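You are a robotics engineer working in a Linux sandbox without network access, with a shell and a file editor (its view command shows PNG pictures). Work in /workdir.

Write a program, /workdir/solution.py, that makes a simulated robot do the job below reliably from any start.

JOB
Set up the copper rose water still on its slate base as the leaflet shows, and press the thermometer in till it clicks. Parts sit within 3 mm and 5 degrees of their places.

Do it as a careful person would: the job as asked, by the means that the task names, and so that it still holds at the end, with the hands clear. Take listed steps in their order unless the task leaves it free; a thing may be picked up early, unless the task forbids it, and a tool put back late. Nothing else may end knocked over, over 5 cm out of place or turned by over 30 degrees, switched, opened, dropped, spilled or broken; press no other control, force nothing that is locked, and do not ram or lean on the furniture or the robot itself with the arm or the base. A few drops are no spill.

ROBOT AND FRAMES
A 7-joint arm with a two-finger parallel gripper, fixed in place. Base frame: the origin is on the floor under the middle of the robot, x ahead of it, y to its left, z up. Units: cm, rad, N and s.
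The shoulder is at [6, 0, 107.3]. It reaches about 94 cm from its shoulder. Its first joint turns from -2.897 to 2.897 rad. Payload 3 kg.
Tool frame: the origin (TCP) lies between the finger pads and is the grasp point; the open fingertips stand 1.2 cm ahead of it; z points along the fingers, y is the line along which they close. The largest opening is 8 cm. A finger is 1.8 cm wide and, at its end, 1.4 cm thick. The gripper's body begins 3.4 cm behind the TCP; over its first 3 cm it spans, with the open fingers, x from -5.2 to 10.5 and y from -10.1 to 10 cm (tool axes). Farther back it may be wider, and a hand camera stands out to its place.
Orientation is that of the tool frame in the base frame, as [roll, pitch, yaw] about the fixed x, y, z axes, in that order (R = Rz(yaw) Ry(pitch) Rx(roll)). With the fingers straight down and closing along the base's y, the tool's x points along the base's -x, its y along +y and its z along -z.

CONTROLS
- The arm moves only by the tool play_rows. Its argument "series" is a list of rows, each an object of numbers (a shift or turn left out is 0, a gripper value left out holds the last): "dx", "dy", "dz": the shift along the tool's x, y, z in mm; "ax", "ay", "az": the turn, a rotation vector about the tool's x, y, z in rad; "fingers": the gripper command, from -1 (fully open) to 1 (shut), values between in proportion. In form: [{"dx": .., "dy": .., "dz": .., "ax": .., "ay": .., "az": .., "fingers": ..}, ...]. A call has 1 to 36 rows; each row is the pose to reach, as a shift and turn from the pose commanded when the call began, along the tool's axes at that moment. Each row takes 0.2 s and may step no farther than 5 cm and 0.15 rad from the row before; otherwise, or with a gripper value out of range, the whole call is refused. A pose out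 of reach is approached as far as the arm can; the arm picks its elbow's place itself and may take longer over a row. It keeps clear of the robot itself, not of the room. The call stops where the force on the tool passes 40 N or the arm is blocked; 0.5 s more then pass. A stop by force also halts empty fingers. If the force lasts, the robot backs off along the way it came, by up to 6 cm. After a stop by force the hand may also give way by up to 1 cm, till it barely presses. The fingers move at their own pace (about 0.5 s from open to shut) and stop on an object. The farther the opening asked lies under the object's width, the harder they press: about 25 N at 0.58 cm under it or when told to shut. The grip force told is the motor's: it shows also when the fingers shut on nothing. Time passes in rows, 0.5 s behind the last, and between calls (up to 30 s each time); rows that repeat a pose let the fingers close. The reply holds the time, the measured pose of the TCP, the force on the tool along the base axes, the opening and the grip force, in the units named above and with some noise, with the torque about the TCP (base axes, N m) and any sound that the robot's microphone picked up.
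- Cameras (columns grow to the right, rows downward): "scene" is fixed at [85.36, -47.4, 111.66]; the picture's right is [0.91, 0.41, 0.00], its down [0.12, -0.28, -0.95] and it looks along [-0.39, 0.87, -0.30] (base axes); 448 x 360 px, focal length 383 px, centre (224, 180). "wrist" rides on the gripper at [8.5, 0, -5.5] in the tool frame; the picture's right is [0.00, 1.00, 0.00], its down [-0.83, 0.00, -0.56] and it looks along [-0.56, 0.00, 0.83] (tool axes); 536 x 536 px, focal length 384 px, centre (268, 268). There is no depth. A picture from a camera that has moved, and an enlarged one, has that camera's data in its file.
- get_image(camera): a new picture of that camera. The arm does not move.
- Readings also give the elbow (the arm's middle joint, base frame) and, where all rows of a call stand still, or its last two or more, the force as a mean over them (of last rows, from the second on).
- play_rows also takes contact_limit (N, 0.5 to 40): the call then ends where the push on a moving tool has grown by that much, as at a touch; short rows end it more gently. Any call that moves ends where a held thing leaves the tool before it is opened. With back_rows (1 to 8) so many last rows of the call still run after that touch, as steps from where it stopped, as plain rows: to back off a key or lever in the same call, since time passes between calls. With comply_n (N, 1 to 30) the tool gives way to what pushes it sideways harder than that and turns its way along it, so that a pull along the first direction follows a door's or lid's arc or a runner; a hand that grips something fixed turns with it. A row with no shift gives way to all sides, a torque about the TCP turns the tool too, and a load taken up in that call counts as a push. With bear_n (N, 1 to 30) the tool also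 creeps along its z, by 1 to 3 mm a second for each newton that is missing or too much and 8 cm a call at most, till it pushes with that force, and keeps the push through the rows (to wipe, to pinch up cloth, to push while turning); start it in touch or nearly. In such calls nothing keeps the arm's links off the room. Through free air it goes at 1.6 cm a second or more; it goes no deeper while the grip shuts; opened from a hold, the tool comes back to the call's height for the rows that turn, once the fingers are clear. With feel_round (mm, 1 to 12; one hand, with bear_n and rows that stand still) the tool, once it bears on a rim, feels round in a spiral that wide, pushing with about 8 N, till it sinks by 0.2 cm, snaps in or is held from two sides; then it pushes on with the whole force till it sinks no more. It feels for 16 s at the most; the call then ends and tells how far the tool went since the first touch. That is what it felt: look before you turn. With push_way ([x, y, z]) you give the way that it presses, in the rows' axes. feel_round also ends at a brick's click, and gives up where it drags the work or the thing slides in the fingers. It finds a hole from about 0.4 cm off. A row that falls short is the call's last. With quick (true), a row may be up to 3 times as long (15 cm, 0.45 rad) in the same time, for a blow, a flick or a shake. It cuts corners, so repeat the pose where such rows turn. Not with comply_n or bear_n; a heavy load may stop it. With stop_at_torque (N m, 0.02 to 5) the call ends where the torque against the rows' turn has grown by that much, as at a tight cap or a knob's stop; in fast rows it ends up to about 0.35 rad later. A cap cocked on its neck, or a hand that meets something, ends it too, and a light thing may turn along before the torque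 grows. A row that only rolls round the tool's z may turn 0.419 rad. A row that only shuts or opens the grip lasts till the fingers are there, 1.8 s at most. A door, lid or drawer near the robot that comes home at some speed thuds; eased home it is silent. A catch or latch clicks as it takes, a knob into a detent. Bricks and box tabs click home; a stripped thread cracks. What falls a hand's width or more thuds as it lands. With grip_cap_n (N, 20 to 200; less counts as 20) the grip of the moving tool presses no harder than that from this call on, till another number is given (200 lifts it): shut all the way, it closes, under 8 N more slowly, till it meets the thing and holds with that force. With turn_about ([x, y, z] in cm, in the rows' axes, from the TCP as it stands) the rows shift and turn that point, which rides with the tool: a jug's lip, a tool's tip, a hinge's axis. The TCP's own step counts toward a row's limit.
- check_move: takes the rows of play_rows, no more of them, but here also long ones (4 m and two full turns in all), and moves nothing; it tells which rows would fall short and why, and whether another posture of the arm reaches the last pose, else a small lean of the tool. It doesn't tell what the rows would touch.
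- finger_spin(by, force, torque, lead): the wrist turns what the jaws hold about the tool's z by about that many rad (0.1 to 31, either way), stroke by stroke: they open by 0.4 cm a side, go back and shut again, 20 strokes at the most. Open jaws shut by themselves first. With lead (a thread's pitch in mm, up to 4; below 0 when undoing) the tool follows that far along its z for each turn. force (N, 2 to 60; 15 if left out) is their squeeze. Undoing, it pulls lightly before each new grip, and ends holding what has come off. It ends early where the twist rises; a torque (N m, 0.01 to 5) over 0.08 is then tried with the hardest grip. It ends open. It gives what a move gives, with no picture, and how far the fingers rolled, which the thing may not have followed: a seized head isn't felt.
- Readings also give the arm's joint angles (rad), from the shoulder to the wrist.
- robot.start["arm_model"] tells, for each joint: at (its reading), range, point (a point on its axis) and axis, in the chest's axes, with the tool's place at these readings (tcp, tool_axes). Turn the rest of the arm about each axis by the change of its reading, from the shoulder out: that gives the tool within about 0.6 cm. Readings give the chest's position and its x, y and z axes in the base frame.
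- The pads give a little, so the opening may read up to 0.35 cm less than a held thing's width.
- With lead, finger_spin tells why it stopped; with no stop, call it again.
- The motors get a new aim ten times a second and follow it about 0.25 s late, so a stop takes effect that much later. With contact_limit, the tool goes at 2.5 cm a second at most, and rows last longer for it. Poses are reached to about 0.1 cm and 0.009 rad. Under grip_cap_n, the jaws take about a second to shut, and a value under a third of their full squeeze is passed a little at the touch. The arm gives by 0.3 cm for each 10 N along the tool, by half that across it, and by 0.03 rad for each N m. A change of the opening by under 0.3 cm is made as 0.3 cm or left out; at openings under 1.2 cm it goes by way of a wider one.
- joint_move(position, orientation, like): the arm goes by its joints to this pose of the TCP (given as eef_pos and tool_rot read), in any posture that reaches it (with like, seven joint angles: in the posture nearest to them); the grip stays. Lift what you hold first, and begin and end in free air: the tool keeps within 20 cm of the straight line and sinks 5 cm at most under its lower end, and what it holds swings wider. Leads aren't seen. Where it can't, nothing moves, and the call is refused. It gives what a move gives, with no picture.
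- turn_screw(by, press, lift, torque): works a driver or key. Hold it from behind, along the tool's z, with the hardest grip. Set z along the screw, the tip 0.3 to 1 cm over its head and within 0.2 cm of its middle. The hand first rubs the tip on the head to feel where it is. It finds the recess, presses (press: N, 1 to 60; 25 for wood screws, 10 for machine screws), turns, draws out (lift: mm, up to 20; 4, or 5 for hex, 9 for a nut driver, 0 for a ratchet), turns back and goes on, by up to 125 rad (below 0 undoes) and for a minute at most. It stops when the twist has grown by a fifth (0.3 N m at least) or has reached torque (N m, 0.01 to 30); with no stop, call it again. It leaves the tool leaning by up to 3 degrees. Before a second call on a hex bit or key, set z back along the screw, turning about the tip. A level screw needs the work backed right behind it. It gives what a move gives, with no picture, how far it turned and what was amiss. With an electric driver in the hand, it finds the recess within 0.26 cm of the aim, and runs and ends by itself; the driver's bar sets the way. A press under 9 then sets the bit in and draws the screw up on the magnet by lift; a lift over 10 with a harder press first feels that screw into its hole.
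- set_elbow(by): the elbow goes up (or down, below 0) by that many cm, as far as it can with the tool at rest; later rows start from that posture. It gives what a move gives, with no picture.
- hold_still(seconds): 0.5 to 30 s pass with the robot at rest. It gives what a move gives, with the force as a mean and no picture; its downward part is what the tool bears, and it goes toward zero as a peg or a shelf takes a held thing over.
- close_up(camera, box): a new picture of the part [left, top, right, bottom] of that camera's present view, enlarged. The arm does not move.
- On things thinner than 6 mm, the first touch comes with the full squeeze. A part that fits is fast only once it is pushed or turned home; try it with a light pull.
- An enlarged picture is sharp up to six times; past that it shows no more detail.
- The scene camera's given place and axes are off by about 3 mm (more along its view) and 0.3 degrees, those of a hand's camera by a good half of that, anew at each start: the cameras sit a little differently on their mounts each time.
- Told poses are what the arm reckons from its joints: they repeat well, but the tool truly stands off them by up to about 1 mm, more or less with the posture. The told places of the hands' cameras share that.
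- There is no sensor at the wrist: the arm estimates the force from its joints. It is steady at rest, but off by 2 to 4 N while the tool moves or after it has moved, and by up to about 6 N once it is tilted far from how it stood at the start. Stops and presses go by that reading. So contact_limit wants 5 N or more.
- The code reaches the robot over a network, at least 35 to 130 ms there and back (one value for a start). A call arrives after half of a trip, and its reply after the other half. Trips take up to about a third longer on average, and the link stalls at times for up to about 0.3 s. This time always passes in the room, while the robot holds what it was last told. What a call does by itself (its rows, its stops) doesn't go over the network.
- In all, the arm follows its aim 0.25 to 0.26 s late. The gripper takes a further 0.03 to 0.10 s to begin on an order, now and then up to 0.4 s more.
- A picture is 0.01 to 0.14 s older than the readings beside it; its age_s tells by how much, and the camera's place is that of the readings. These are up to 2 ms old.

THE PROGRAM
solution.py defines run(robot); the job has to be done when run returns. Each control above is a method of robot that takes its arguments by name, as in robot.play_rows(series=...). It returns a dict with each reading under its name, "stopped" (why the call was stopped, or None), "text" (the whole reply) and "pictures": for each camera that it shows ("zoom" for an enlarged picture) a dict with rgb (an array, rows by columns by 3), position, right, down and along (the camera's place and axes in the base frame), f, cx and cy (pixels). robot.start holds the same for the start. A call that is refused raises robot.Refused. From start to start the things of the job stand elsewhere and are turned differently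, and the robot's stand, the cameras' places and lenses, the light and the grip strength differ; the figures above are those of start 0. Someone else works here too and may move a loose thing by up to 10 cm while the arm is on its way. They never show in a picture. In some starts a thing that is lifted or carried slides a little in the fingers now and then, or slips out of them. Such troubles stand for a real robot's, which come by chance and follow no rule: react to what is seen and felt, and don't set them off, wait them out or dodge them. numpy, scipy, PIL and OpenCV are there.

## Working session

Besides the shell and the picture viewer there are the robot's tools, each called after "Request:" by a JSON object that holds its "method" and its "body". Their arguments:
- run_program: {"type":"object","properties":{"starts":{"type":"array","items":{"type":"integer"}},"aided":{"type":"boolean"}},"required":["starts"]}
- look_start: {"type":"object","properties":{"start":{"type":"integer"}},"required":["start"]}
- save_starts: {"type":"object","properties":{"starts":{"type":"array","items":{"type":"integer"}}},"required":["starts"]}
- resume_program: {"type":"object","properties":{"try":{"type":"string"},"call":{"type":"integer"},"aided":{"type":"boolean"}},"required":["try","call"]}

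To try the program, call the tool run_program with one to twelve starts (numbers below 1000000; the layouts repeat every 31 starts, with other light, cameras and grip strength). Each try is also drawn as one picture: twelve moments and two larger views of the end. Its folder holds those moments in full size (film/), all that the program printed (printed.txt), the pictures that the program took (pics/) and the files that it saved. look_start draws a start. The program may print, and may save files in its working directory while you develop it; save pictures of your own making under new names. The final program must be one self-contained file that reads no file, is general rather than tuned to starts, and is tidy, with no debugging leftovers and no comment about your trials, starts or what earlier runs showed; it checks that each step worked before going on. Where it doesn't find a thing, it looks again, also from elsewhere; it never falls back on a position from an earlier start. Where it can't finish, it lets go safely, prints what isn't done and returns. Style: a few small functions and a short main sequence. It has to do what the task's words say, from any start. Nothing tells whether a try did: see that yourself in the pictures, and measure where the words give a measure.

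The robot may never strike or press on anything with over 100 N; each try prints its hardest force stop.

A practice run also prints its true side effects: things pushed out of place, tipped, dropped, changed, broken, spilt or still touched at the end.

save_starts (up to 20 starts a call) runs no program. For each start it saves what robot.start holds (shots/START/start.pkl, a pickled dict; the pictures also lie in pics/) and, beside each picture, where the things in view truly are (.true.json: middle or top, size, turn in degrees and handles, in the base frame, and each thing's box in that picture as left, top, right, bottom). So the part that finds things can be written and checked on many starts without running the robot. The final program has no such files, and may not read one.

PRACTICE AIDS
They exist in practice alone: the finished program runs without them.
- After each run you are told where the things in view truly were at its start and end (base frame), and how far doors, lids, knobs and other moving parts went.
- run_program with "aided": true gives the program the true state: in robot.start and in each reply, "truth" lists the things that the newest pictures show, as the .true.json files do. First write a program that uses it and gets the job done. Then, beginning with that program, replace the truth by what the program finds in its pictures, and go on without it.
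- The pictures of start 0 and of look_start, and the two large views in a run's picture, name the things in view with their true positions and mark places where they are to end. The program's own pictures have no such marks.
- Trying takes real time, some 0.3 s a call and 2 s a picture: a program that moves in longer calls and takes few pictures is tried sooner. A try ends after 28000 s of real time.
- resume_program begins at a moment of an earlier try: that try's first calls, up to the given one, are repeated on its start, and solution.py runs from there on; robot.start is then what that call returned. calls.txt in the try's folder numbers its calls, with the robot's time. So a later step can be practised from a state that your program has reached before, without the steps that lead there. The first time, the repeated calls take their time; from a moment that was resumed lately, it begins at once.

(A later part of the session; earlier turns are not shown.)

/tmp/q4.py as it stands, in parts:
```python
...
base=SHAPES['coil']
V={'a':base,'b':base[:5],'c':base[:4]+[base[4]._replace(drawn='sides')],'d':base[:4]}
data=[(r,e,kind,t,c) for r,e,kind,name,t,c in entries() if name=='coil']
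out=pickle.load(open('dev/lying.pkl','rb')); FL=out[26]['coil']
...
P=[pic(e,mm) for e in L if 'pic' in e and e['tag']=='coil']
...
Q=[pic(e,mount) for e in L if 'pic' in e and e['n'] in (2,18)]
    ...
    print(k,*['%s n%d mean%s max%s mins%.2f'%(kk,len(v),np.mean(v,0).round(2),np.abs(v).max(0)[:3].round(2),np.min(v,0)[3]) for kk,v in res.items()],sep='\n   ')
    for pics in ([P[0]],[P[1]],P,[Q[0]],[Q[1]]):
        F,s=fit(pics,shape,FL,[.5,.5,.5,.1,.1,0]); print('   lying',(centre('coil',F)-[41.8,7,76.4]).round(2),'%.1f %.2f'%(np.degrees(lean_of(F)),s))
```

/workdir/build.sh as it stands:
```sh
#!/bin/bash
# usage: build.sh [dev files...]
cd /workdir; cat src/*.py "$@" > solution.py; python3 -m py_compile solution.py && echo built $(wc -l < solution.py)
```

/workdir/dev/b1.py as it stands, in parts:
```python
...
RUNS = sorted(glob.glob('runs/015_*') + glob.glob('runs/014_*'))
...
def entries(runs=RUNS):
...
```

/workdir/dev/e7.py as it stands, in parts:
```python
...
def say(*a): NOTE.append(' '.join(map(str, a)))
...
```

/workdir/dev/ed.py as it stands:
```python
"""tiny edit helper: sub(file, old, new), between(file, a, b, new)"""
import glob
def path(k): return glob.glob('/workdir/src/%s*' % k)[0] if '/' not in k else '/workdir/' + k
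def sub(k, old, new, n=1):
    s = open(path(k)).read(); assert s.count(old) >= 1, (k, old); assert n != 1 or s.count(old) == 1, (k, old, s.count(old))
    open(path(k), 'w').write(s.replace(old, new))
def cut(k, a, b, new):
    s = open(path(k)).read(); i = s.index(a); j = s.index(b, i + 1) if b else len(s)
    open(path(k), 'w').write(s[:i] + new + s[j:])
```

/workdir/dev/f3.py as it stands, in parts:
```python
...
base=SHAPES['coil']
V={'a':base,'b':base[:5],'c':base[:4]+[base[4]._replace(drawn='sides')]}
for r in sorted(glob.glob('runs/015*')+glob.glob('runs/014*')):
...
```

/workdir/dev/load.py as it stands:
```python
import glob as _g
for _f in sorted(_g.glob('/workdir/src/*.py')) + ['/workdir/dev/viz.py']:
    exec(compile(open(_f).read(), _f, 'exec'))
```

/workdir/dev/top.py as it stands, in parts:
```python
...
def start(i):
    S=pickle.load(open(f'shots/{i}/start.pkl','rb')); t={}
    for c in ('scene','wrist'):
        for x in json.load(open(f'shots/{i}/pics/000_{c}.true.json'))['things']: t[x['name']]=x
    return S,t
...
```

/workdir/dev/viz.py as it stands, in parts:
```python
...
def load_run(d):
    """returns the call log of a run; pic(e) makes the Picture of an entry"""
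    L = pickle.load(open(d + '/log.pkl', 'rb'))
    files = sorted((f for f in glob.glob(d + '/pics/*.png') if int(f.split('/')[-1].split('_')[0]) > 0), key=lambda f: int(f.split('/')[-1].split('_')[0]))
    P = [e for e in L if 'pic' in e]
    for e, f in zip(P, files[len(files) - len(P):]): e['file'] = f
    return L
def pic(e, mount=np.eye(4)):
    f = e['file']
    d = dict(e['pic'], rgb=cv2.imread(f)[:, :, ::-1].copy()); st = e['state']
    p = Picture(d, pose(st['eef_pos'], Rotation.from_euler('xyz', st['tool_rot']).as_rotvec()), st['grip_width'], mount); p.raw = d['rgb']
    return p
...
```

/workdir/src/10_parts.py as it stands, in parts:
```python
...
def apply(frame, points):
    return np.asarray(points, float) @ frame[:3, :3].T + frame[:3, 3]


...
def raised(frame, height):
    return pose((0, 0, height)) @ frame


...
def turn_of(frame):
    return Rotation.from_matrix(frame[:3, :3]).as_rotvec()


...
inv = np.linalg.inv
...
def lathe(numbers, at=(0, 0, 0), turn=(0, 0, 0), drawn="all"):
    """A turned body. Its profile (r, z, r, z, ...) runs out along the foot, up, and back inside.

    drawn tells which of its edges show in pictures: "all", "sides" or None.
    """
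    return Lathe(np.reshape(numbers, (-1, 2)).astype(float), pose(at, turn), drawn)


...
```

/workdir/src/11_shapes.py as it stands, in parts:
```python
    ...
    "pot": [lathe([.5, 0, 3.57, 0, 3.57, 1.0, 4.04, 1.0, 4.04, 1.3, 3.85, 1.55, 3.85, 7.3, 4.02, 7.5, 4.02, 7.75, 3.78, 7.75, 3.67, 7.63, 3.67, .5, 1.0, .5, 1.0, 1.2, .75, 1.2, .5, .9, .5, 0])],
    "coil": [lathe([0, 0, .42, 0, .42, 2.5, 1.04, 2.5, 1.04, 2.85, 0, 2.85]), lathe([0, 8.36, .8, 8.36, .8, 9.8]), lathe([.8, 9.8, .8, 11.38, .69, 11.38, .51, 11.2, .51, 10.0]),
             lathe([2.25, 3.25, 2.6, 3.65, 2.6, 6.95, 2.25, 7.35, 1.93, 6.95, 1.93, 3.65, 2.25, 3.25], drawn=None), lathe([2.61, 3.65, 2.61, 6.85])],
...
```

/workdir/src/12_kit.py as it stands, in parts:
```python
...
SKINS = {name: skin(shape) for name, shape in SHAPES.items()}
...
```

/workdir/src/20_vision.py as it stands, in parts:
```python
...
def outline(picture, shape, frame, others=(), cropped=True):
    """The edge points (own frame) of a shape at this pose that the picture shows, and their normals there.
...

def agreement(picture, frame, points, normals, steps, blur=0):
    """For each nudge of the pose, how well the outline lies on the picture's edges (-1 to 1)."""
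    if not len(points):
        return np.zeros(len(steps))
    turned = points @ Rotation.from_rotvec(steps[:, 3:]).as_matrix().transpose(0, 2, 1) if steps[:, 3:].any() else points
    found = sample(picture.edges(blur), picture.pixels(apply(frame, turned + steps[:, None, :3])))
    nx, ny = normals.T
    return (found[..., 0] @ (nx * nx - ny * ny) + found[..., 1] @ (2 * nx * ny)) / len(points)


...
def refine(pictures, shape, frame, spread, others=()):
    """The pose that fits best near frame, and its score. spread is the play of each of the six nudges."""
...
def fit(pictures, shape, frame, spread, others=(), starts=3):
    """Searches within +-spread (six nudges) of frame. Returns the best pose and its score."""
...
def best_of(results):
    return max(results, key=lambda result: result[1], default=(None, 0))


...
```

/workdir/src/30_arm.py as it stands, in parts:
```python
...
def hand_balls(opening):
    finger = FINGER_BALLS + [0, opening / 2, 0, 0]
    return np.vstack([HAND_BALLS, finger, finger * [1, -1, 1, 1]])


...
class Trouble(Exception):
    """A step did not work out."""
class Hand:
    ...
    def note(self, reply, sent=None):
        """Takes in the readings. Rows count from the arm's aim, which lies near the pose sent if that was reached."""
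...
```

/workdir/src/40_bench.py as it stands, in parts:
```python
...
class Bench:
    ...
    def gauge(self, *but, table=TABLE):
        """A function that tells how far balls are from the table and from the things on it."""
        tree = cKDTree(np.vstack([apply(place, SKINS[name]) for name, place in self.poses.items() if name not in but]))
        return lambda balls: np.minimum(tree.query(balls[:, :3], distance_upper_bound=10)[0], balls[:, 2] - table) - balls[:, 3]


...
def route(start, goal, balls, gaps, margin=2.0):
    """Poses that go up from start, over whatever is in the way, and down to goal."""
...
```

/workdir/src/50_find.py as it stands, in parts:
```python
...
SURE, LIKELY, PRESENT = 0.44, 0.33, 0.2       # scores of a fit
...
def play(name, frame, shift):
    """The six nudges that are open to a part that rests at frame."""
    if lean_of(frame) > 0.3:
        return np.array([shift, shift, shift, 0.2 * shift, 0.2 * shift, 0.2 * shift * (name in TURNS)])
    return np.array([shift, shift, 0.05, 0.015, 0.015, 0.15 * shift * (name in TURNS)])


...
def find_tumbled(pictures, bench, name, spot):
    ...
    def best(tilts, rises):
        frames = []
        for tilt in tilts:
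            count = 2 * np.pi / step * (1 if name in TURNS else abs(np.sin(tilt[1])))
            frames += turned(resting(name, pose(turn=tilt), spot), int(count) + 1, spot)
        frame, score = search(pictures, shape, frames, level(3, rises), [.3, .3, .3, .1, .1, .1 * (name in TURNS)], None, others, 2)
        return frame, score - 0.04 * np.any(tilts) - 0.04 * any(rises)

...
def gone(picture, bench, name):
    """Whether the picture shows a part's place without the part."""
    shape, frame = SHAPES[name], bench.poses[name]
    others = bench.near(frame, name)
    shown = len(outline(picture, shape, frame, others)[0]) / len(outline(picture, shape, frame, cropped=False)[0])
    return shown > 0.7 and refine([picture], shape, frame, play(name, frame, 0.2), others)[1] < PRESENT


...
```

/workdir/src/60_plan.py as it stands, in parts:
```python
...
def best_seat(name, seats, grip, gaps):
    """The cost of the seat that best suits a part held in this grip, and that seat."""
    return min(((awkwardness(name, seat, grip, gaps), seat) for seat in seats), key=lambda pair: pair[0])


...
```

View /workdir/pics/m.png

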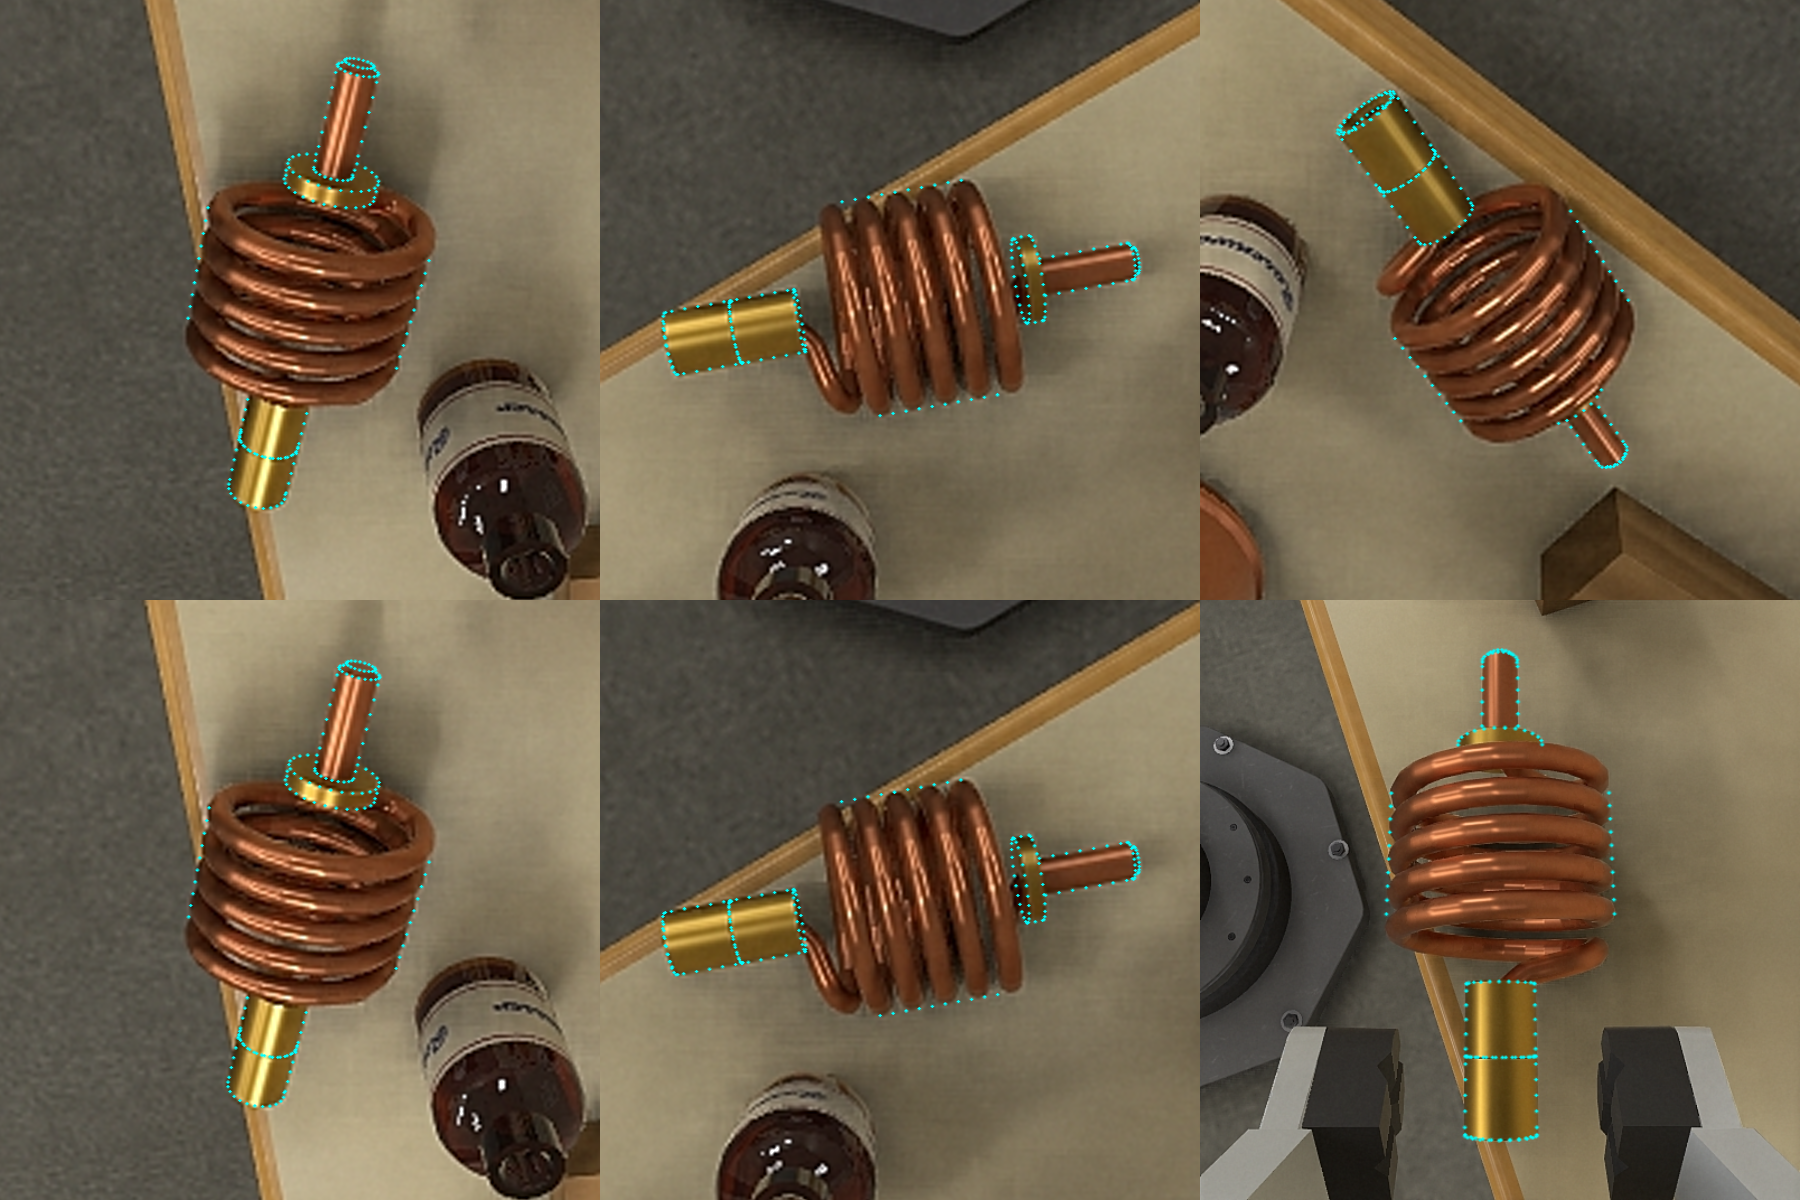

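```bash
cd /workdir && python3 - <<'E'
s=open('/tmp/q4.py').read()
a=s.index("V={"); b=s.index("\n",a)
s=s[:a]+'''sp=lathe([0,0,.33,0,.45,.12,.45,2.41,1.04,2.41,1.04,2.8,0,2.8]); sl=lathe([0,8.21,.79,8.21,.79,11.38,.69,11.38,.51,11.2,.51,10]); env=base[3]
V={'old':base,'b':[sp,sl,env,base[4]],'c':[sp,sl,env,base[4]._replace(drawn='sides')]}
LL=load_run('runs/018_start26'); mo=[e for e in LL if 'mount' in e][0]['mount']; GG=[x for x in LL if x['name']=='get_image']
HP=[[pic(x,mo) for x in [x for x in GG if x['n']<=n][-3:]] for n in (38,100,1021)]+[[pic(LL[1024],mo)]]'''+s[b:]
s=s.replace("for pics in ([P[0]],[P[1]],P,[Q[0]],[Q[1]]):","for pics in ([P[0]],[P[1]],[Q[0]],[Q[1]],*HP):").replace("entries()","entries(RUNS+glob.glob('runs/018*'))")
open('/tmp/q4.py','w').write(s)
E
python3 /tmp/q4.py
```

```text
<class 'dict'> dict_keys(['runs/008_start26', 'runs/008_start23'])
old
   pick n15 mean[ 0.08 -0.02  0.2   0.54] max[0.17 0.07 0.77] mins0.50
   grip n30 mean[ 0.08 -0.04  0.84  0.49] max[0.23 0.16 2.02] mins0.30
   seat n16 mean[ 0.1  -0.06  0.56  0.51] max[0.18 0.15 1.3 ] mins0.47
   lying [ 0.04 -0.18  0.03] 89.0 0.40
   lying [-0.    0.06  0.18] 89.8 0.52
   lying [ 0.55  0.12 -0.03] 92.2 0.25
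   lying [ 0.06 -0.21 -0.45] 89.0 0.31
   lying [ 0.04 -0.09 -0.05] 88.8 0.34
   lying [ 0.03 -0.1  -0.03] 89.1 0.35
   lying [ 0.05 -0.12 -0.09] 89.2 0.37
   lying [ 0.05 -0.15 -0.04] 89.7 0.35
b
   pick n15 mean[ 0.08 -0.01  0.25  0.54] max[0.17 0.06 0.43] mins0.50
   grip n30 mean[ 0.08 -0.03  0.87  0.52] max[0.22 0.19 2.18] mins0.35
   seat n16 mean[0.09 0.02 0.3  0.52] max[0.18 0.18 1.1 ] mins0.48
   lying [ 0.02 -0.12 -0.06] 90.1 0.58
   lying [ 0.04 -0.07  0.09] 89.8 0.61
   lying [ 0.05 -0.19 -0.17] 90.9 0.37
   lying [ 0.1  -0.13  0.18] 91.9 0.39
   lying [ 0.05 -0.12 -0.  ] 89.9 0.44
   lying [ 0.03 -0.13  0.02] 89.7 0.45
   lying [ 0.06 -0.15  0.02] 90.0 0.45
   lying [ 0.04 -0.13  0.05] 89.4 0.54
c
   pick n15 mean[ 0.09 -0.02  0.26  0.55] max[0.16 0.08 0.53] mins0.52
   grip n30 mean[ 0.07 -0.04  0.93  0.54] max[0.14 0.16 1.76] mins0.35
   seat n16 mean[0.1  0.03 0.31 0.52] max[0.17 0.13 1.18] mins0.47
   lying [ 0.03 -0.14  0.01] 89.9 0.66
   lying [ 0.06 -0.12  0.02] 89.6 0.65
   lying [ 0.06 -0.18 -0.12] 89.2 0.39
   lying [ 0.09 -0.13  0.16] 91.1 0.39
   lying [ 0.04 -0.12 -0.  ] 89.9 0.46
   lying [ 0.03 -0.14  0.02] 89.8 0.46
   lying [ 0.06 -0.14  0.01] 90.0 0.48
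   lying [ 0.04 -0.13  0.04] 89.7 0.63
```

```bash
cd /workdir && python3 - <<'E'
import sys; sys.path.insert(0,'dev')
from ed import *
cut('11','    "coil": [','    "lid"','''    "coil": [lathe([0, 0, .33, 0, .45, .12, .45, 2.41, 1.04, 2.41, 1.04, 2.8, 0, 2.8]), lathe([0, 8.21, .79, 8.21, .79, 11.38, .69, 11.38, .51, 11.2, .51, 10.0]),
             lathe([2.25, 3.25, 2.6, 3.65, 2.6, 6.95, 2.25, 7.35, 1.93, 6.95, 1.93, 3.65, 2.25, 3.25], drawn=None), lathe([2.61, 3.65, 2.61, 6.85], drawn="sides")],
''')
sub('50','''        return frame, score - 0.04''','''        if score > PRESENT / 2:
            frame, score = best_of([(frame, score), fit(pictures, shape, frame, play(name, frame, 0.4), others)])
        return frame, score - 0.04''')
sub('dev/f3.py',"V={'a':base,'b':base[:5],'c':base[:4]+[base[4]._replace(drawn='sides')]}","V={'c':base,'b':base[:3]+[base[3]._replace(drawn='all')]}")
E
(python3 dev/f3.py > /tmp/o1 &  python3 dev/f4.py 018_26:38,44,100,1021,140 018_25:90,178,236 018_8 > /tmp/o2; wait); cat /tmp/o1 /tmp/o2
```

```text
014_start13 n15 | c 0.56 d0.1 wrong 0.23 | b 0.55 d0.1 wrong 0.18
014_start4 n16 | c 0.47 d0.0 wrong 0.20 | b 0.51 d0.0 wrong 0.24
014_start9 n17 | c 0.51 d0.1 wrong 0.18 | b 0.55 d0.0 wrong 0.14
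015_start0 n16 | c 0.50 d0.1 wrong 0.23 | b 0.51 d0.0 wrong 0.28
015_start1 n15 | c 0.52 d0.1 wrong 0.20 | b 0.54 d0.1 wrong 0.19
015_start10 n15 | c 0.45 d0.1 wrong 0.21 | b 0.48 d0.1 wrong 0.24
015_start2 n15 | c 0.49 d0.2 wrong 0.24 | b 0.53 d0.2 wrong 0.24
015_start3 n15 | c 0.58 d0.1 wrong 0.28 | b 0.54 d0.1 wrong 0.23
015_start6 n15 | c 0.48 d0.0 wrong 0.23 | b 0.51 d0.0 wrong 0.28
015_start7 n17 | c 0.56 d0.1 wrong 0.18 | b 0.58 d0.1 wrong 0.19
015_start8 n15 | c 0.56 d0.1 wrong 0.24 | b 0.56 d0.1 wrong 0.23
018_26 38 coil [41.4  5.9 74. ] old 0.32 new 0.42 [ 0.05 -0.13  0.01] t90/90 6s
018_26 44 coil [41.2 10.  74. ] old 0.17 new 0.44 [ 0.04 -0.14  0.01] t90/90 6s
018_26 100 coil [41.2  6.1 74. ] old 0.22 new 0.42 [ 0.03 -0.14  0.02] t90/90 6s
018_26 140 burner [50.1 47.9 74. ] old 0.47 new 0.54 [ 0.03 -0.09 -0.02] t0/0 2s
018_26 1021 coil [44.2  8.8 74. ] old 0.35 new 0.44 [ 0.05 -0.14  0.01] t90/90 6s
018_25 90 ring [52.5 29.3 74. ] old 0.60 new 0.62 [-0.07  0.02 -0.03] t0/0 2s
018_25 178 basket [88.7 29.8 74. ] old 0.38 new 0.38 [ 0.06 -0.01 -0.03] t0/0 3s
018_25 236 basket [61.9 11.1 74. ] old 0.40 new 0.35 [-27.52 -17.01   2.5 ] t0/40 43s
018_8 46 burner [19.1 32.8 74. ] old 0.17 new 0.17 [-5.93 -8.56  0.38] t0/83 2s
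018_8 53 burner [20.6 37.4 74. ] old 0.56 new 0.56 [ 0.05 -0.12 -0.05] t0/0 2s
```

```bash
cd /workdir && python3 - <<'E'
import sys; sys.path.insert(0,'dev')
from ed import *
sub('20','def agreement(','''def share_shown(pictures, shape, frame, others):
    return np.mean([len(outline(picture, shape, frame, others)[0]) / len(outline(picture, shape, frame, cropped=False)[0])
                    for picture in pictures])


def agreement(''')
sub('50','''            frame, score = best_of([(frame, score), fit(pictures, shape, frame, play(name, frame, 0.4), others)])
''','''            frame, score = best_of([(frame, score), fit(pictures, shape, frame, play(name, frame, 0.4), others)])
            score *= min(2.5 * share_shown(pictures, shape, frame, others), 1)
''')
sub('50','''    shown = len(outline(picture, shape, frame, others)[0]) / len(outline(picture, shape, frame, cropped=False)[0])
    return shown > 0.7 and refine([picture], shape, frame, play(name, frame, 0.2), others)[1] < PRESENT''','''    return share_shown([picture], shape, frame, others) > 0.7 and refine([picture], shape, frame, play(name, frame, 0.2), others)[1] < PRESENT''')
E
(python3 dev/f4.py 018_25:236,332,248 > /tmp/o1 &  python3 dev/f4.py 018_25:211,242,255,348 > /tmp/o2; wait); cat /tmp/o1 /tmp/o2; sed -n '/^def find_tumbled/,/^def strays/p' src/50_find.py
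```

```text
018_25 236 basket [61.9 11.1 74. ] old 0.40 new 0.05 [-28.91 -16.78  -0.72] t0/132 49s
018_25 248 basket [53.5  3.  74. ] old 0.27 new 0.21 [-38.26 -26.81  -0.53] t0/90 41s
018_25 332 basket [62.2 11.3 74. ] old 0.46 new 0.06 [-28.51 -21.7   -0.07] t0/1 39s
018_25 211 basket [61.8 11.4 89.6] old 0.44 new 0.11 [-28.05 -15.91  14.51] t0/133 38s
018_25 242 basket [53.7  7.  74. ] old 0.23 new 0.22 [-36.23 -26.17  -1.14] t0/90 40s
018_25 255 basket [88. 31. 74.] old 0.47 new 0.47 [ 0.03  0.01 -0.03] t0/0 3s
018_25 348 basket [60.8 13.7 74. ] old 0.27 new 0.14 [-27.07 -13.4    0.11] t0/162 39s
def find_tumbled(pictures, bench, name, spot):
    """The best fit of a part near spot: standing or lying there, or else leaning on something."""
    shape, others = SHAPES[name], bench.near(pose(spot), name)
    step = 0.45 / np.linalg.norm(SKINS[name] - middle_of(shape), axis=1).max()

    def best(tilts, rises):
        frames = []
        for tilt in tilts:
            count = 2 * np.pi / step * (1 if name in TURNS else abs(np.sin(tilt[1])))
            frames += turned(resting(name, pose(turn=tilt), spot), int(count) + 1, spot)
        frame, score = search(pictures, shape, frames, level(3, rises), [.3, .3, .3, .1, .1, .1 * (name in TURNS)], None, others, 2)
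        if score > PRESENT / 2:
            frame, score = best_of([(frame, score), fit(pictures, shape, frame, play(name, frame, 0.4), others)])
            score *= min(2.5 * share_shown(pictures, shape, frame, others), 1)
        return frame, score - 0.04 * np.any(tilts) - 0.04 * any(rises)

    found = best_of(best([tilt], [0]) for tilt in rests(name))
    if found[1] < LIKELY and bench.gauge(name, table=-np.inf)(np.r_[spot, 0][None])[0] < 5:
        tilts = rests(name) if name in TURNS else grid([0], np.arange(0, np.pi, step), [0])
        found = best_of([found, best(tilts, np.arange(0, 3.1, 0.6))])
    return found


def strays(pictures, bench):
```

```bash
cd /workdir && cat > dev/mkdrop.py <<'E'
"""mkdrop.py start:part,part ... -> dev/_drop.py, which lets these parts fall once in mid-carry (to practise recovery)"""
import sys, pickle
D = {}
for a in sys.argv[1:]:
    s, p = a.split(':'); S = pickle.load(open('/workdir/shots/%d/start.pkl' % (int(s) % 31), 'rb'))
    D[tuple(S['eef_pos'])] = p.split(',')
open('/workdir/dev/_drop.py', 'w').write('DROPS = %r\n' % D + '''
@wrap
def w_carry(f, hand, bench, seats, depth):
    k = min(DROPS, key=lambda k: np.abs(np.subtract(k, hand.robot.start['eef_pos'])).max())
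    if np.abs(np.subtract(k, hand.robot.start['eef_pos'])).max() > 0.3 or hand.held not in DROPS[k]: return f(hand, bench, seats, depth)
    DROPS[k].remove(hand.held)
    seat = best_seat(hand.held, seats, hand.grip, bench.gauge(hand.held))[1]
    balls = np.vstack([hand_balls(hand.opening), np.insert(apply(hand.grip.part, SKINS[hand.held][::13]), 3, 0.3, 1)])
    way = route(hand.aim, raised(seat, depth + 2.5) @ inv(hand.grip.part), balls, bench.gauge(hand.held))
    n = max(int(len(way) * np.random.uniform(.25, .75)), 2)
    steps = inv(hand.aim) @ np.array(way[:n][:36])
    rows = [dict(zip(("dx", "dy", "dz", "ax", "ay", "az"), map(float, [*(10 * s[:3, 3]), *turn_of(s)]))) for s in steps]
    rows[-1]['fingers'] = rows[-2]['fingers'] = -1.0
    hand.note(hand.robot.play_rows(series=rows)); hand.note(hand.robot.play_rows(series=[dict(fingers=1.0)] * 8))
    say(' DROP from', (hand.tool @ hand.grip.part)[:3, 3].round(1))
    raise Trouble('dropped on purpose')
''')
print(D)
E
python3 dev/mkdrop.py 0:burner,ring,sieve,basket 1:wick,boiler,column,helmet 2:bottle,funnel,lid,thermometer 6:tripod,pot,coil,pipe 7:sieve,helmet,bottle,pipe 10:wick,basket,coil,thermometer; ./build.sh dev/log.py dev/e7.py dev/_drop.py
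```

```text
{(49.24, 5.77, 106.34): ['burner', 'ring', 'sieve', 'basket'], (44.1, 19.41, 99.85): ['wick', 'boiler', 'column', 'helmet'], (18.74, -49.73, 101.97): ['bottle', 'funnel', 'lid', 'thermometer'], (38.05, 41.09, 99.23): ['tripod', 'pot', 'coil', 'pipe'], (40.81, 38.4, 99.65): ['sieve', 'helmet', 'bottle', 'pipe'], (15.28, 46.33, 99.4): ['wick', 'basket', 'coil', 'thermometer']}
built 1335
```

Request:
{"method": "run_program", "body": {"starts": [25,26,0,1,2,6,7,10], "aided": true}}

```text
start 25: the program ran to its end; ended at 0 s after 0 calls; force stops 0; side effects: none; picture: runs/020_start25/film.png
truly, at the start (base frame, cm): spirit burner middle [43.5, 17.0, 75.6], turned -158.0 degrees; wick holder middle [45.3, 8.5, 77.7], turned -90.0 degrees; stove ring middle [52.5, 29.3, 77.3], turned 140.0 degrees; copper boiler middle [70.5, 26.5, 77.8], turned -78.0 degrees; sieve plate middle [40.9, 2.0, 74.9], turned -75.0 degrees; copper column middle [67.8, 39.9, 77.1], turned 68.0 degrees; petal basket middle [88.7, 29.9, 76.8], turned 6.0 degrees; copper helmet middle [51.3, 45.7, 77.1], turned 46.0 degrees; rose water bottle middle [43.8, -33.7, 77.4], turned 9.0 degrees; steel funnel middle [54.1, -15.2, 76.0], turned -149.0 degrees; tripod middle [71.3, -20.7, 80.2], turned -85.0 degrees; cooler pot middle [76.2, -32.3, 77.9], turned -9.0 degrees; cooling coil middle [45.1, -8.8, 79.7], turned 169.0 degrees; cooler lid middle [55.7, -28.1, 75.1], turned 103.0 degrees; swan neck pipe middle [51.3, 4.0, 78.5], turned -90.0 degrees; dial thermometer middle [47.0, -21.1, 75.3], turned 87.0 degrees
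truly, at the end (base frame, cm): spirit burner middle [43.5, 17.0, 75.6], turned -158.0 degrees; wick holder middle [45.3, 8.5, 77.7], turned -90.0 degrees; stove ring middle [52.5, 29.3, 77.3], turned 140.0 degrees; copper boiler middle [70.5, 26.5, 77.8], turned -78.0 degrees; sieve plate middle [40.9, 2.0, 74.9], turned -75.0 degrees; copper column middle [67.8, 39.9, 77.1], turned 68.0 degrees; petal basket middle [88.7, 29.9, 76.8], turned 6.0 degrees; copper helmet middle [51.3, 45.7, 77.1], turned 46.0 degrees; rose water bottle middle [43.8, -33.7, 77.4], turned 9.0 degrees; steel funnel middle [54.1, -15.2, 76.0], turned -149.0 degrees; tripod middle [71.3, -20.7, 80.2], turned -85.0 degrees; cooler pot middle [76.2, -32.3, 77.9], turned -9.0 degrees; cooling coil middle [45.1, -8.8, 79.7], turned 169.0 degrees; cooler lid middle [55.7, -28.1, 75.1], turned 103.0 degrees; swan neck pipe middle [51.3, 4.0, 78.5], turned -90.0 degrees; dial thermometer middle [47.0, -21.1, 75.3], turned 87.0 degrees
 "solution.py", line 632, in gauge
    tree = cKDTree(np.vstack([apply(place, SKINS[name]) for name, place in self.poses.items() if name not in but]))
                   ~~~~~~~~~^^^^^^^^^^^^^^^^^^^^^^^^^^^^^^^^^^^^^^^^^^^^^^^^^^^^^^^^^^^^^^^^^^^^^^^^^^^^^^^^^^^^^^
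    return _nx.concatenate(arrs, 0, dtype=dtype, casting=casting)
           ~~~~~~~~~~~~~~~^^^^^^^^^^^^^^^^^^^^^^^^^^^^^^^^^^^^^^^
ValueError: need at least one array to concatenate

calls 0 time 0

start 26: the program ran to its end; ended at 0 s after 0 calls; force stops 0; side effects: none; picture: runs/020_start26/film.png
truly, at the start (base frame, cm): spirit burner middle [50.2, 47.9, 75.6], turned 55.0 degrees; wick holder middle [29.5, 27.4, 77.7], turned -45.0 degrees; stove ring middle [25.6, 48.6, 77.3], turned -57.0 degrees; copper boiler middle [34.1, 60.2, 77.8], turned 171.0 degrees; sieve plate middle [9.4, 47.4, 74.9], turned -141.0 degrees; copper column middle [18.6, 69.2, 77.1], turned 157.0 degrees; petal basket middle [-0.2, 56.5, 76.8], turned 2.0 degrees; copper helmet middle [17.6, 56.5, 77.1], turned -55.0 degrees; rose water bottle middle [48.8, 6.2, 77.4], turned -115.0 degrees; steel funnel middle [25.7, 24.1, 76.0], turned -34.0 degrees; tripod middle [64.1, 25.3, 80.2], turned 125.0 degrees; cooler pot middle [54.3, 15.8, 77.9], turned -38.0 degrees; cooling coil middle [41.8, 7.0, 76.4], turned 25.0 degrees; cooler lid middle [74.8, 1.8, 75.1], turned -164.0 degrees; swan neck pipe middle [37.0, 28.5, 78.5], turned -45.0 degrees; dial thermometer middle [58.6, -1.0, 75.3], turned -19.0 degrees
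truly, at the end (base frame, cm): spirit burner middle [50.2, 47.9, 75.6], turned 55.0 degrees; wick holder middle [29.5, 27.4, 77.7], turned -45.0 degrees; stove ring middle [25.6, 48.6, 77.3], turned -57.0 degrees; copper boiler middle [34.1, 60.2, 77.8], turned 171.0 degrees; sieve plate middle [9.4, 47.4, 74.9], turned -141.0 degrees; copper column middle [18.6, 69.2, 77.1], turned 157.0 degrees; petal basket middle [-0.2, 56.5, 76.8], turned 2.0 degrees; copper helmet middle [17.6, 56.5, 77.1], turned -55.0 degrees; rose water bottle middle [48.8, 6.2, 77.4], turned -115.0 degrees; steel funnel middle [25.7, 24.1, 76.0], turned -34.0 degrees; tripod middle [64.1, 25.3, 80.2], turned 125.0 degrees; cooler pot middle [54.3, 15.8, 77.9], turned -38.0 degrees; cooling coil middle [41.8, 7.0, 76.4], turned 25.0 degrees; cooler lid middle [74.8, 1.8, 75.1], turned -164.0 degrees; swan neck pipe middle [37.0, 28.5, 78.5], turned -45.0 degrees; dial thermometer middle [58.6, -1.0, 75.3], turned -19.0 degrees
 "solution.py", line 632, in gauge
    tree = cKDTree(np.vstack([apply(place, SKINS[name]) for name, place in self.poses.items() if name not in but]))
                   ~~~~~~~~~^^^^^^^^^^^^^^^^^^^^^^^^^^^^^^^^^^^^^^^^^^^^^^^^^^^^^^^^^^^^^^^^^^^^^^^^^^^^^^^^^^^^^^
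    return _nx.concatenate(arrs, 0, dtype=dtype, casting=casting)
           ~~~~~~~~~~~~~~~^^^^^^^^^^^^^^^^^^^^^^^^^^^^^^^^^^^^^^^
ValueError: need at least one array to concatenate

calls 0 time 0

start 0: the program ran to its end; ended at 0 s after 0 calls; force stops 0; side effects: none; picture: runs/020_start0/film.png
truly, at the start (base frame, cm): spirit burner middle [29.3, 47.2, 75.6], turned -3.0 degrees; wick holder middle [36.6, 34.5, 77.7], turned -45.0 degrees; stove ring middle [27.1, 62.8, 77.3], turned 157.0 degrees; copper boiler middle [36.5, 71.8, 77.8], turned 40.0 degrees; sieve plate middle [21.4, 53.2, 74.9], turned 13.0 degrees; copper column middle [16.6, 72.2, 77.1], turned 5.0 degrees; petal basket middle [10.4, 60.3, 76.8], turned 139.0 degrees; copper helmet middle [55.4, 57.2, 77.1], turned -148.0 degrees; rose water bottle middle [69.4, 16.5, 77.4], turned 107.0 degrees; steel funnel middle [28.1, 35.1, 76.0], turned -158.0 degrees; tripod middle [81.5, 28.9, 80.2], turned 138.0 degrees; cooler pot middle [64.9, 3.0, 77.9], turned -139.0 degrees; cooling coil middle [45.5, 25.7, 80.3], turned -45.0 degrees; cooler lid middle [75.0, 8.8, 75.1], turned 143.0 degrees; swan neck pipe middle [44.1, 35.6, 78.5], turned -45.0 degrees; dial thermometer middle [75.0, 21.6, 75.3], turned 150.0 degrees
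truly, at the end (base frame, cm): spirit burner middle [29.3, 47.2, 75.6], turned -3.0 degrees; wick holder middle [36.6, 34.5, 77.7], turned -45.0 degrees; stove ring middle [27.1, 62.8, 77.3], turned 157.0 degrees; copper boiler middle [36.5, 71.8, 77.8], turned 40.0 degrees; sieve plate middle [21.4, 53.2, 74.9], turned 13.0 degrees; copper column middle [16.6, 72.2, 77.1], turned 5.0 degrees; petal basket middle [10.4, 60.3, 76.8], turned 139.0 degrees; copper helmet middle [55.4, 57.2, 77.1], turned -148.0 degrees; rose water bottle middle [69.4, 16.5, 77.4], turned 107.0 degrees; steel funnel middle [28.1, 35.1, 76.0], turned -158.0 degrees; tripod middle [81.5, 28.9, 80.2], turned 138.0 degrees; cooler pot middle [64.9, 3.0, 77.9], turned -139.0 degrees; cooling coil middle [45.5, 25.7, 80.3], turned -45.0 degrees; cooler lid middle [75.0, 8.8, 75.1], turned 143.0 degrees; swan neck pipe middle [44.1, 35.6, 78.5], turned -45.0 degrees; dial thermometer middle [75.0, 21.6, 75.3], turned 150.0 degrees
 "solution.py", line 632, in gauge
    tree = cKDTree(np.vstack([apply(place, SKINS[name]) for name, place in self.poses.items() if name not in but]))
                   ~~~~~~~~~^^^^^^^^^^^^^^^^^^^^^^^^^^^^^^^^^^^^^^^^^^^^^^^^^^^^^^^^^^^^^^^^^^^^^^^^^^^^^^^^^^^^^^
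    return _nx.concatenate(arrs, 0, dtype=dtype, casting=casting)
           ~~~~~~~~~~~~~~~^^^^^^^^^^^^^^^^^^^^^^^^^^^^^^^^^^^^^^^
ValueError: need at least one array to concatenate

calls 0 time 0

start 1: the program ran to its end; ended at 0 s after 0 calls; force stops 0; side effects: none; picture: runs/020_start1/film.png
truly, at the start (base frame, cm): spirit burner middle [16.0, 59.1, 75.6], turned 71.0 degrees; wick holder middle [26.0, 31.0, 77.7], turned -45.0 degrees; stove ring middle [22.1, 50.8, 77.3], turned -46.0 degrees; copper boiler middle [26.4, 66.0, 77.8], turned 62.0 degrees; sieve plate middle [17.6, 40.1, 74.9], turned 92.0 degrees; copper column middle [46.7, 54.2, 77.1], turned 177.0 degrees; petal basket middle [10.3, 71.7, 76.8], turned 35.0 degrees; copper helmet middle [5.4, 54.2, 77.1], turned -41.0 degrees; rose water bottle middle [37.8, 17.2, 77.4], turned 167.0 degrees; steel funnel middle [21.1, 27.9, 76.0], turned 141.0 degrees; tripod middle [65.8, 30.6, 80.2], turned 167.0 degrees; cooler pot middle [55.1, 21.3, 77.9], turned -42.0 degrees; cooling coil middle [46.2, 8.9, 79.7], turned 118.0 degrees; cooler lid middle [78.0, 18.3, 75.1], turned -175.0 degrees; swan neck pipe middle [33.4, 32.0, 78.5], turned -45.0 degrees; dial thermometer middle [56.8, 10.2, 75.3], turned -99.0 degrees
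truly, at the end (base frame, cm): spirit burner middle [16.0, 59.1, 75.6], turned 71.0 degrees; wick holder middle [26.0, 31.0, 77.7], turned -45.0 degrees; stove ring middle [22.1, 50.8, 77.3], turned -46.0 degrees; copper boiler middle [26.4, 66.0, 77.8], turned 62.0 degrees; sieve plate middle [17.6, 40.1, 74.9], turned 92.0 degrees; copper column middle [46.7, 54.2, 77.1], turned 177.0 degrees; petal basket middle [10.3, 71.7, 76.8], turned 35.0 degrees; copper helmet middle [5.4, 54.2, 77.1], turned -41.0 degrees; rose water bottle middle [37.8, 17.2, 77.4], turned 167.0 degrees; steel funnel middle [21.1, 27.9, 76.0], turned 141.0 degrees; tripod middle [65.8, 30.6, 80.2], turned 167.0 degrees; cooler pot middle [55.1, 21.3, 77.9], turned -42.0 degrees; cooling coil middle [46.2, 8.9, 79.7], turned 118.0 degrees; cooler lid middle [78.0, 18.3, 75.1], turned -175.0 degrees; swan neck pipe middle [33.4, 32.0, 78.5], turned -45.0 degrees; dial thermometer middle [56.8, 10.2, 75.3], turned -99.0 degrees
 "solution.py", line 632, in gauge
    tree = cKDTree(np.vstack([apply(place, SKINS[name]) for name, place in self.poses.items() if name not in but]))
                   ~~~~~~~~~^^^^^^^^^^^^^^^^^^^^^^^^^^^^^^^^^^^^^^^^^^^^^^^^^^^^^^^^^^^^^^^^^^^^^^^^^^^^^^^^^^^^^^
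    return _nx.concatenate(arrs, 0, dtype=dtype, casting=casting)
           ~~~~~~~~~~~~~~~^^^^^^^^^^^^^^^^^^^^^^^^^^^^^^^^^^^^^^^
ValueError: need at least one array to concatenate

calls 0 time 0

start 2: the program ran to its end; ended at 0 s after 0 calls; force stops 0; side effects: none; picture: runs/020_start2/film.png
truly, at the start (base frame, cm): spirit burner middle [39.6, -16.7, 75.6], turned 59.0 degrees; wick holder middle [27.4, -29.6, 77.7], turned -135.0 degrees; stove ring middle [47.3, -23.2, 77.3], turned -130.0 degrees; copper boiler middle [56.2, -46.2, 77.8], turned 65.0 degrees; sieve plate middle [33.2, -22.3, 74.9], turned 146.0 degrees; copper column middle [57.7, -20.0, 77.1], turned 51.0 degrees; petal basket middle [50.5, -6.0, 76.8], turned -47.0 degrees; copper helmet middle [60.5, -10.6, 77.1], turned 139.0 degrees; rose water bottle middle [16.3, -47.6, 77.4], turned -172.0 degrees; steel funnel middle [19.2, -29.2, 76.0], turned -17.0 degrees; tripod middle [13.7, -59.6, 80.2], turned 11.0 degrees; cooler pot middle [-4.6, -62.1, 77.9], turned -18.0 degrees; cooling coil middle [40.4, -60.5, 79.7], turned 48.0 degrees; cooler lid middle [34.4, -68.1, 75.1], turned -62.0 degrees; swan neck pipe middle [28.5, -37.0, 78.5], turned -135.0 degrees; dial thermometer middle [2.9, -50.1, 75.3], turned 168.0 degrees
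truly, at the end (base frame, cm): spirit burner middle [39.6, -16.7, 75.6], turned 59.0 degrees; wick holder middle [27.4, -29.6, 77.7], turned -135.0 degrees; stove ring middle [47.3, -23.2, 77.3], turned -130.0 degrees; copper boiler middle [56.2, -46.2, 77.8], turned 65.0 degrees; sieve plate middle [33.2, -22.3, 74.9], turned 146.0 degrees; copper column middle [57.7, -20.0, 77.1], turned 51.0 degrees; petal basket middle [50.5, -6.0, 76.8], turned -47.0 degrees; copper helmet middle [60.5, -10.6, 77.1], turned 139.0 degrees; rose water bottle middle [16.3, -47.6, 77.4], turned -172.0 degrees; steel funnel middle [19.2, -29.2, 76.0], turned -17.0 degrees; tripod middle [13.7, -59.6, 80.2], turned 11.0 degrees; cooler pot middle [-4.6, -62.1, 77.9], turned -18.0 degrees; cooling coil middle [40.4, -60.5, 79.7], turned 48.0 degrees; cooler lid middle [34.4, -68.1, 75.1], turned -62.0 degrees; swan neck pipe middle [28.5, -37.0, 78.5], turned -135.0 degrees; dial thermometer middle [2.9, -50.1, 75.3], turned 168.0 degrees
 "solution.py", line 632, in gauge
    tree = cKDTree(np.vstack([apply(place, SKINS[name]) for name, place in self.poses.items() if name not in but]))
                   ~~~~~~~~~^^^^^^^^^^^^^^^^^^^^^^^^^^^^^^^^^^^^^^^^^^^^^^^^^^^^^^^^^^^^^^^^^^^^^^^^^^^^^^^^^^^^^^
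    return _nx.concatenate(arrs, 0, dtype=dtype, casting=casting)
           ~~~~~~~~~~~~~~~^^^^^^^^^^^^^^^^^^^^^^^^^^^^^^^^^^^^^^^
ValueError: need at least one array to concatenate

calls 0 time 0

start 6: the program ran to its end; ended at 0 s after 0 calls; force stops 0; side effects: none; picture: runs/020_start6/film.png
truly, at the start (base frame, cm): spirit burner middle [19.1, 58.3, 75.6], turned -106.0 degrees; wick holder middle [22.5, 34.5, 77.7], turned -45.0 degrees; stove ring middle [7.1, 51.7, 77.3], turned -115.0 degrees; copper boiler middle [24.3, 73.9, 77.8], turned -87.0 degrees; sieve plate middle [18.4, 46.9, 74.9], turned 48.0 degrees; copper column middle [-4.6, 64.9, 77.1], turned 41.0 degrees; petal basket middle [13.6, 41.9, 76.8], turned -136.0 degrees; copper helmet middle [9.6, 79.1, 77.1], turned -45.0 degrees; rose water bottle middle [67.7, 12.4, 77.4], turned -145.0 degrees; steel funnel middle [46.6, 51.1, 76.0], turned -13.0 degrees; tripod middle [57.6, 2.0, 80.2], turned 146.0 degrees; cooler pot middle [59.0, 31.1, 77.9], turned 134.0 degrees; cooling coil middle [47.9, 8.5, 79.7], turned 124.0 degrees; cooler lid middle [50.8, 23.7, 75.1], turned 116.0 degrees; swan neck pipe middle [29.9, 35.6, 78.5], turned -45.0 degrees; dial thermometer middle [67.7, 26.7, 75.3], turned 178.0 degrees
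truly, at the end (base frame, cm): spirit burner middle [19.1, 58.3, 75.6], turned -106.0 degrees; wick holder middle [22.5, 34.5, 77.7], turned -45.0 degrees; stove ring middle [7.1, 51.7, 77.3], turned -115.0 degrees; copper boiler middle [24.3, 73.9, 77.8], turned -87.0 degrees; sieve plate middle [18.4, 46.9, 74.9], turned 48.0 degrees; copper column middle [-4.6, 64.9, 77.1], turned 41.0 degrees; petal basket middle [13.6, 41.9, 76.8], turned -136.0 degrees; copper helmet middle [9.6, 79.1, 77.1], turned -45.0 degrees; rose water bottle middle [67.7, 12.4, 77.4], turned -145.0 degrees; steel funnel middle [46.6, 51.1, 76.0], turned -13.0 degrees; tripod middle [57.6, 2.0, 80.2], turned 146.0 degrees; cooler pot middle [59.0, 31.1, 77.9], turned 134.0 degrees; cooling coil middle [47.9, 8.5, 79.7], turned 124.0 degrees; cooler lid middle [50.8, 23.7, 75.1], turned 116.0 degrees; swan neck pipe middle [29.9, 35.6, 78.5], turned -45.0 degrees; dial thermometer middle [67.7, 26.7, 75.3], turned 178.0 degrees
 "solution.py", line 632, in gauge
    tree = cKDTree(np.vstack([apply(place, SKINS[name]) for name, place in self.poses.items() if name not in but]))
                   ~~~~~~~~~^^^^^^^^^^^^^^^^^^^^^^^^^^^^^^^^^^^^^^^^^^^^^^^^^^^^^^^^^^^^^^^^^^^^^^^^^^^^^^^^^^^^^^
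    return _nx.concatenate(arrs, 0, dtype=dtype, casting=casting)
           ~~~~~~~~~~~~~~~^^^^^^^^^^^^^^^^^^^^^^^^^^^^^^^^^^^^^^^
ValueError: need at least one array to concatenate

calls 0 time 0

start 7: the program ran to its end; ended at 0 s after 0 calls; force stops 0; side effects: none; picture: runs/020_start7/film.png
truly, at the start (base frame, cm): spirit burner middle [38.1, 20.5, 75.6], turned -86.0 degrees; wick holder middle [40.3, -1.5, 77.7], turned -90.0 degrees; stove ring middle [49.4, 17.8, 77.3], turned -5.0 degrees; copper boiler middle [76.3, 26.1, 77.8], turned 84.0 degrees; sieve plate middle [42.0, 39.5, 74.9], turned -142.0 degrees; copper column middle [56.3, 28.9, 77.1], turned -60.0 degrees; petal basket middle [41.5, 8.4, 76.8], turned 103.0 degrees; copper helmet middle [61.3, 18.0, 77.1], turned -64.0 degrees; rose water bottle middle [38.5, -44.1, 77.4], turned -27.0 degrees; steel funnel middle [40.3, -7.0, 77.5], turned -90.0 degrees; tripod middle [68.0, -29.4, 80.2], turned 166.0 degrees; cooler pot middle [54.7, -25.9, 77.9], turned -2.0 degrees; cooling coil middle [39.9, -29.6, 79.7], turned 49.0 degrees; cooler lid middle [54.1, -42.1, 75.1], turned -154.0 degrees; swan neck pipe middle [46.3, -6.0, 78.5], turned -90.0 degrees; dial thermometer middle [34.3, -13.8, 75.3], turned -81.0 degrees
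truly, at the end (base frame, cm): spirit burner middle [38.1, 20.5, 75.6], turned -86.0 degrees; wick holder middle [40.3, -1.5, 77.7], turned -90.0 degrees; stove ring middle [49.4, 17.8, 77.3], turned -5.0 degrees; copper boiler middle [76.3, 26.1, 77.8], turned 84.0 degrees; sieve plate middle [42.0, 39.5, 74.9], turned -142.0 degrees; copper column middle [56.3, 28.9, 77.1], turned -60.0 degrees; petal basket middle [41.5, 8.4, 76.8], turned 103.0 degrees; copper helmet middle [61.3, 18.0, 77.1], turned -64.0 degrees; rose water bottle middle [38.5, -44.1, 77.4], turned -27.0 degrees; steel funnel middle [40.3, -7.0, 77.5], turned -90.0 degrees; tripod middle [68.0, -29.4, 80.2], turned 166.0 degrees; cooler pot middle [54.7, -25.9, 77.9], turned -2.0 degrees; cooling coil middle [39.9, -29.6, 79.7], turned 49.0 degrees; cooler lid middle [54.1, -42.1, 75.1], turned -154.0 degrees; swan neck pipe middle [46.3, -6.0, 78.5], turned -90.0 degrees; dial thermometer middle [34.3, -13.8, 75.3], turned -81.0 degrees
 "solution.py", line 632, in gauge
    tree = cKDTree(np.vstack([apply(place, SKINS[name]) for name, place in self.poses.items() if name not in but]))
                   ~~~~~~~~~^^^^^^^^^^^^^^^^^^^^^^^^^^^^^^^^^^^^^^^^^^^^^^^^^^^^^^^^^^^^^^^^^^^^^^^^^^^^^^^^^^^^^^
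    return _nx.concatenate(arrs, 0, dtype=dtype, casting=casting)
           ~~~~~~~~~~~~~~~^^^^^^^^^^^^^^^^^^^^^^^^^^^^^^^^^^^^^^^
ValueError: need at least one array to concatenate

calls 0 time 0

start 10: the program ran to its end; ended at 0 s after 0 calls; force stops 0; side effects: none; picture: runs/020_start10/film.png
truly, at the start (base frame, cm): spirit burner middle [15.2, 50.9, 75.6], turned 49.0 degrees; wick holder middle [29.5, 34.5, 77.7], turned -45.0 degrees; stove ring middle [25.3, 54.7, 77.3], turned -56.0 degrees; copper boiler middle [34.7, 66.1, 77.8], turned -85.0 degrees; sieve plate middle [20.2, 42.5, 74.9], turned 14.0 degrees; copper column middle [11.3, 73.2, 77.1], turned -176.0 degrees; petal basket middle [14.2, 60.2, 76.8], turned 34.0 degrees; copper helmet middle [23.7, 77.0, 77.1], turned -82.0 degrees; rose water bottle middle [71.3, 6.3, 77.4], turned -4.0 degrees; steel funnel middle [60.5, 43.2, 76.0], turned 102.0 degrees; tripod middle [68.2, 35.5, 80.2], turned -150.0 degrees; cooler pot middle [62.6, 20.0, 77.9], turned -82.0 degrees; cooling coil middle [49.6, 14.1, 79.7], turned -48.0 degrees; cooler lid middle [84.1, 30.4, 75.1], turned 92.0 degrees; swan neck pipe middle [37.0, 35.6, 78.5], turned -45.0 degrees; dial thermometer middle [36.0, 22.3, 75.3], turned 135.0 degrees
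truly, at the end (base frame, cm): spirit burner middle [15.2, 50.9, 75.6], turned 49.0 degrees; wick holder middle [29.5, 34.5, 77.7], turned -45.0 degrees; stove ring middle [25.3, 54.7, 77.3], turned -56.0 degrees; copper boiler middle [34.7, 66.1, 77.8], turned -85.0 degrees; sieve plate middle [20.2, 42.5, 74.9], turned 14.0 degrees; copper column middle [11.3, 73.2, 77.1], turned -176.0 degrees; petal basket middle [14.2, 60.2, 76.8], turned 34.0 degrees; copper helmet middle [23.7, 77.0, 77.1], turned -82.0 degrees; rose water bottle middle [71.3, 6.3, 77.4], turned -4.0 degrees; steel funnel middle [60.5, 43.2, 76.0], turned 102.0 degrees; tripod middle [68.2, 35.5, 80.2], turned -150.0 degrees; cooler pot middle [62.6, 20.0, 77.9], turned -82.0 degrees; cooling coil middle [49.6, 14.1, 79.7], turned -48.0 degrees; cooler lid middle [84.1, 30.4, 75.1], turned 92.0 degrees; swan neck pipe middle [37.0, 35.6, 78.5], turned -45.0 degrees; dial thermometer middle [36.0, 22.3, 75.3], turned 135.0 degrees
 "solution.py", line 632, in gauge
    tree = cKDTree(np.vstack([apply(place, SKINS[name]) for name, place in self.poses.items() if name not in but]))
                   ~~~~~~~~~^^^^^^^^^^^^^^^^^^^^^^^^^^^^^^^^^^^^^^^^^^^^^^^^^^^^^^^^^^^^^^^^^^^^^^^^^^^^^^^^^^^^^^
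    return _nx.concatenate(arrs, 0, dtype=dtype, casting=casting)
           ~~~~~~~~~~~~~~~^^^^^^^^^^^^^^^^^^^^^^^^^^^^^^^^^^^^^^^
ValueError: need at least one array to concatenate

calls 0 time 0
```

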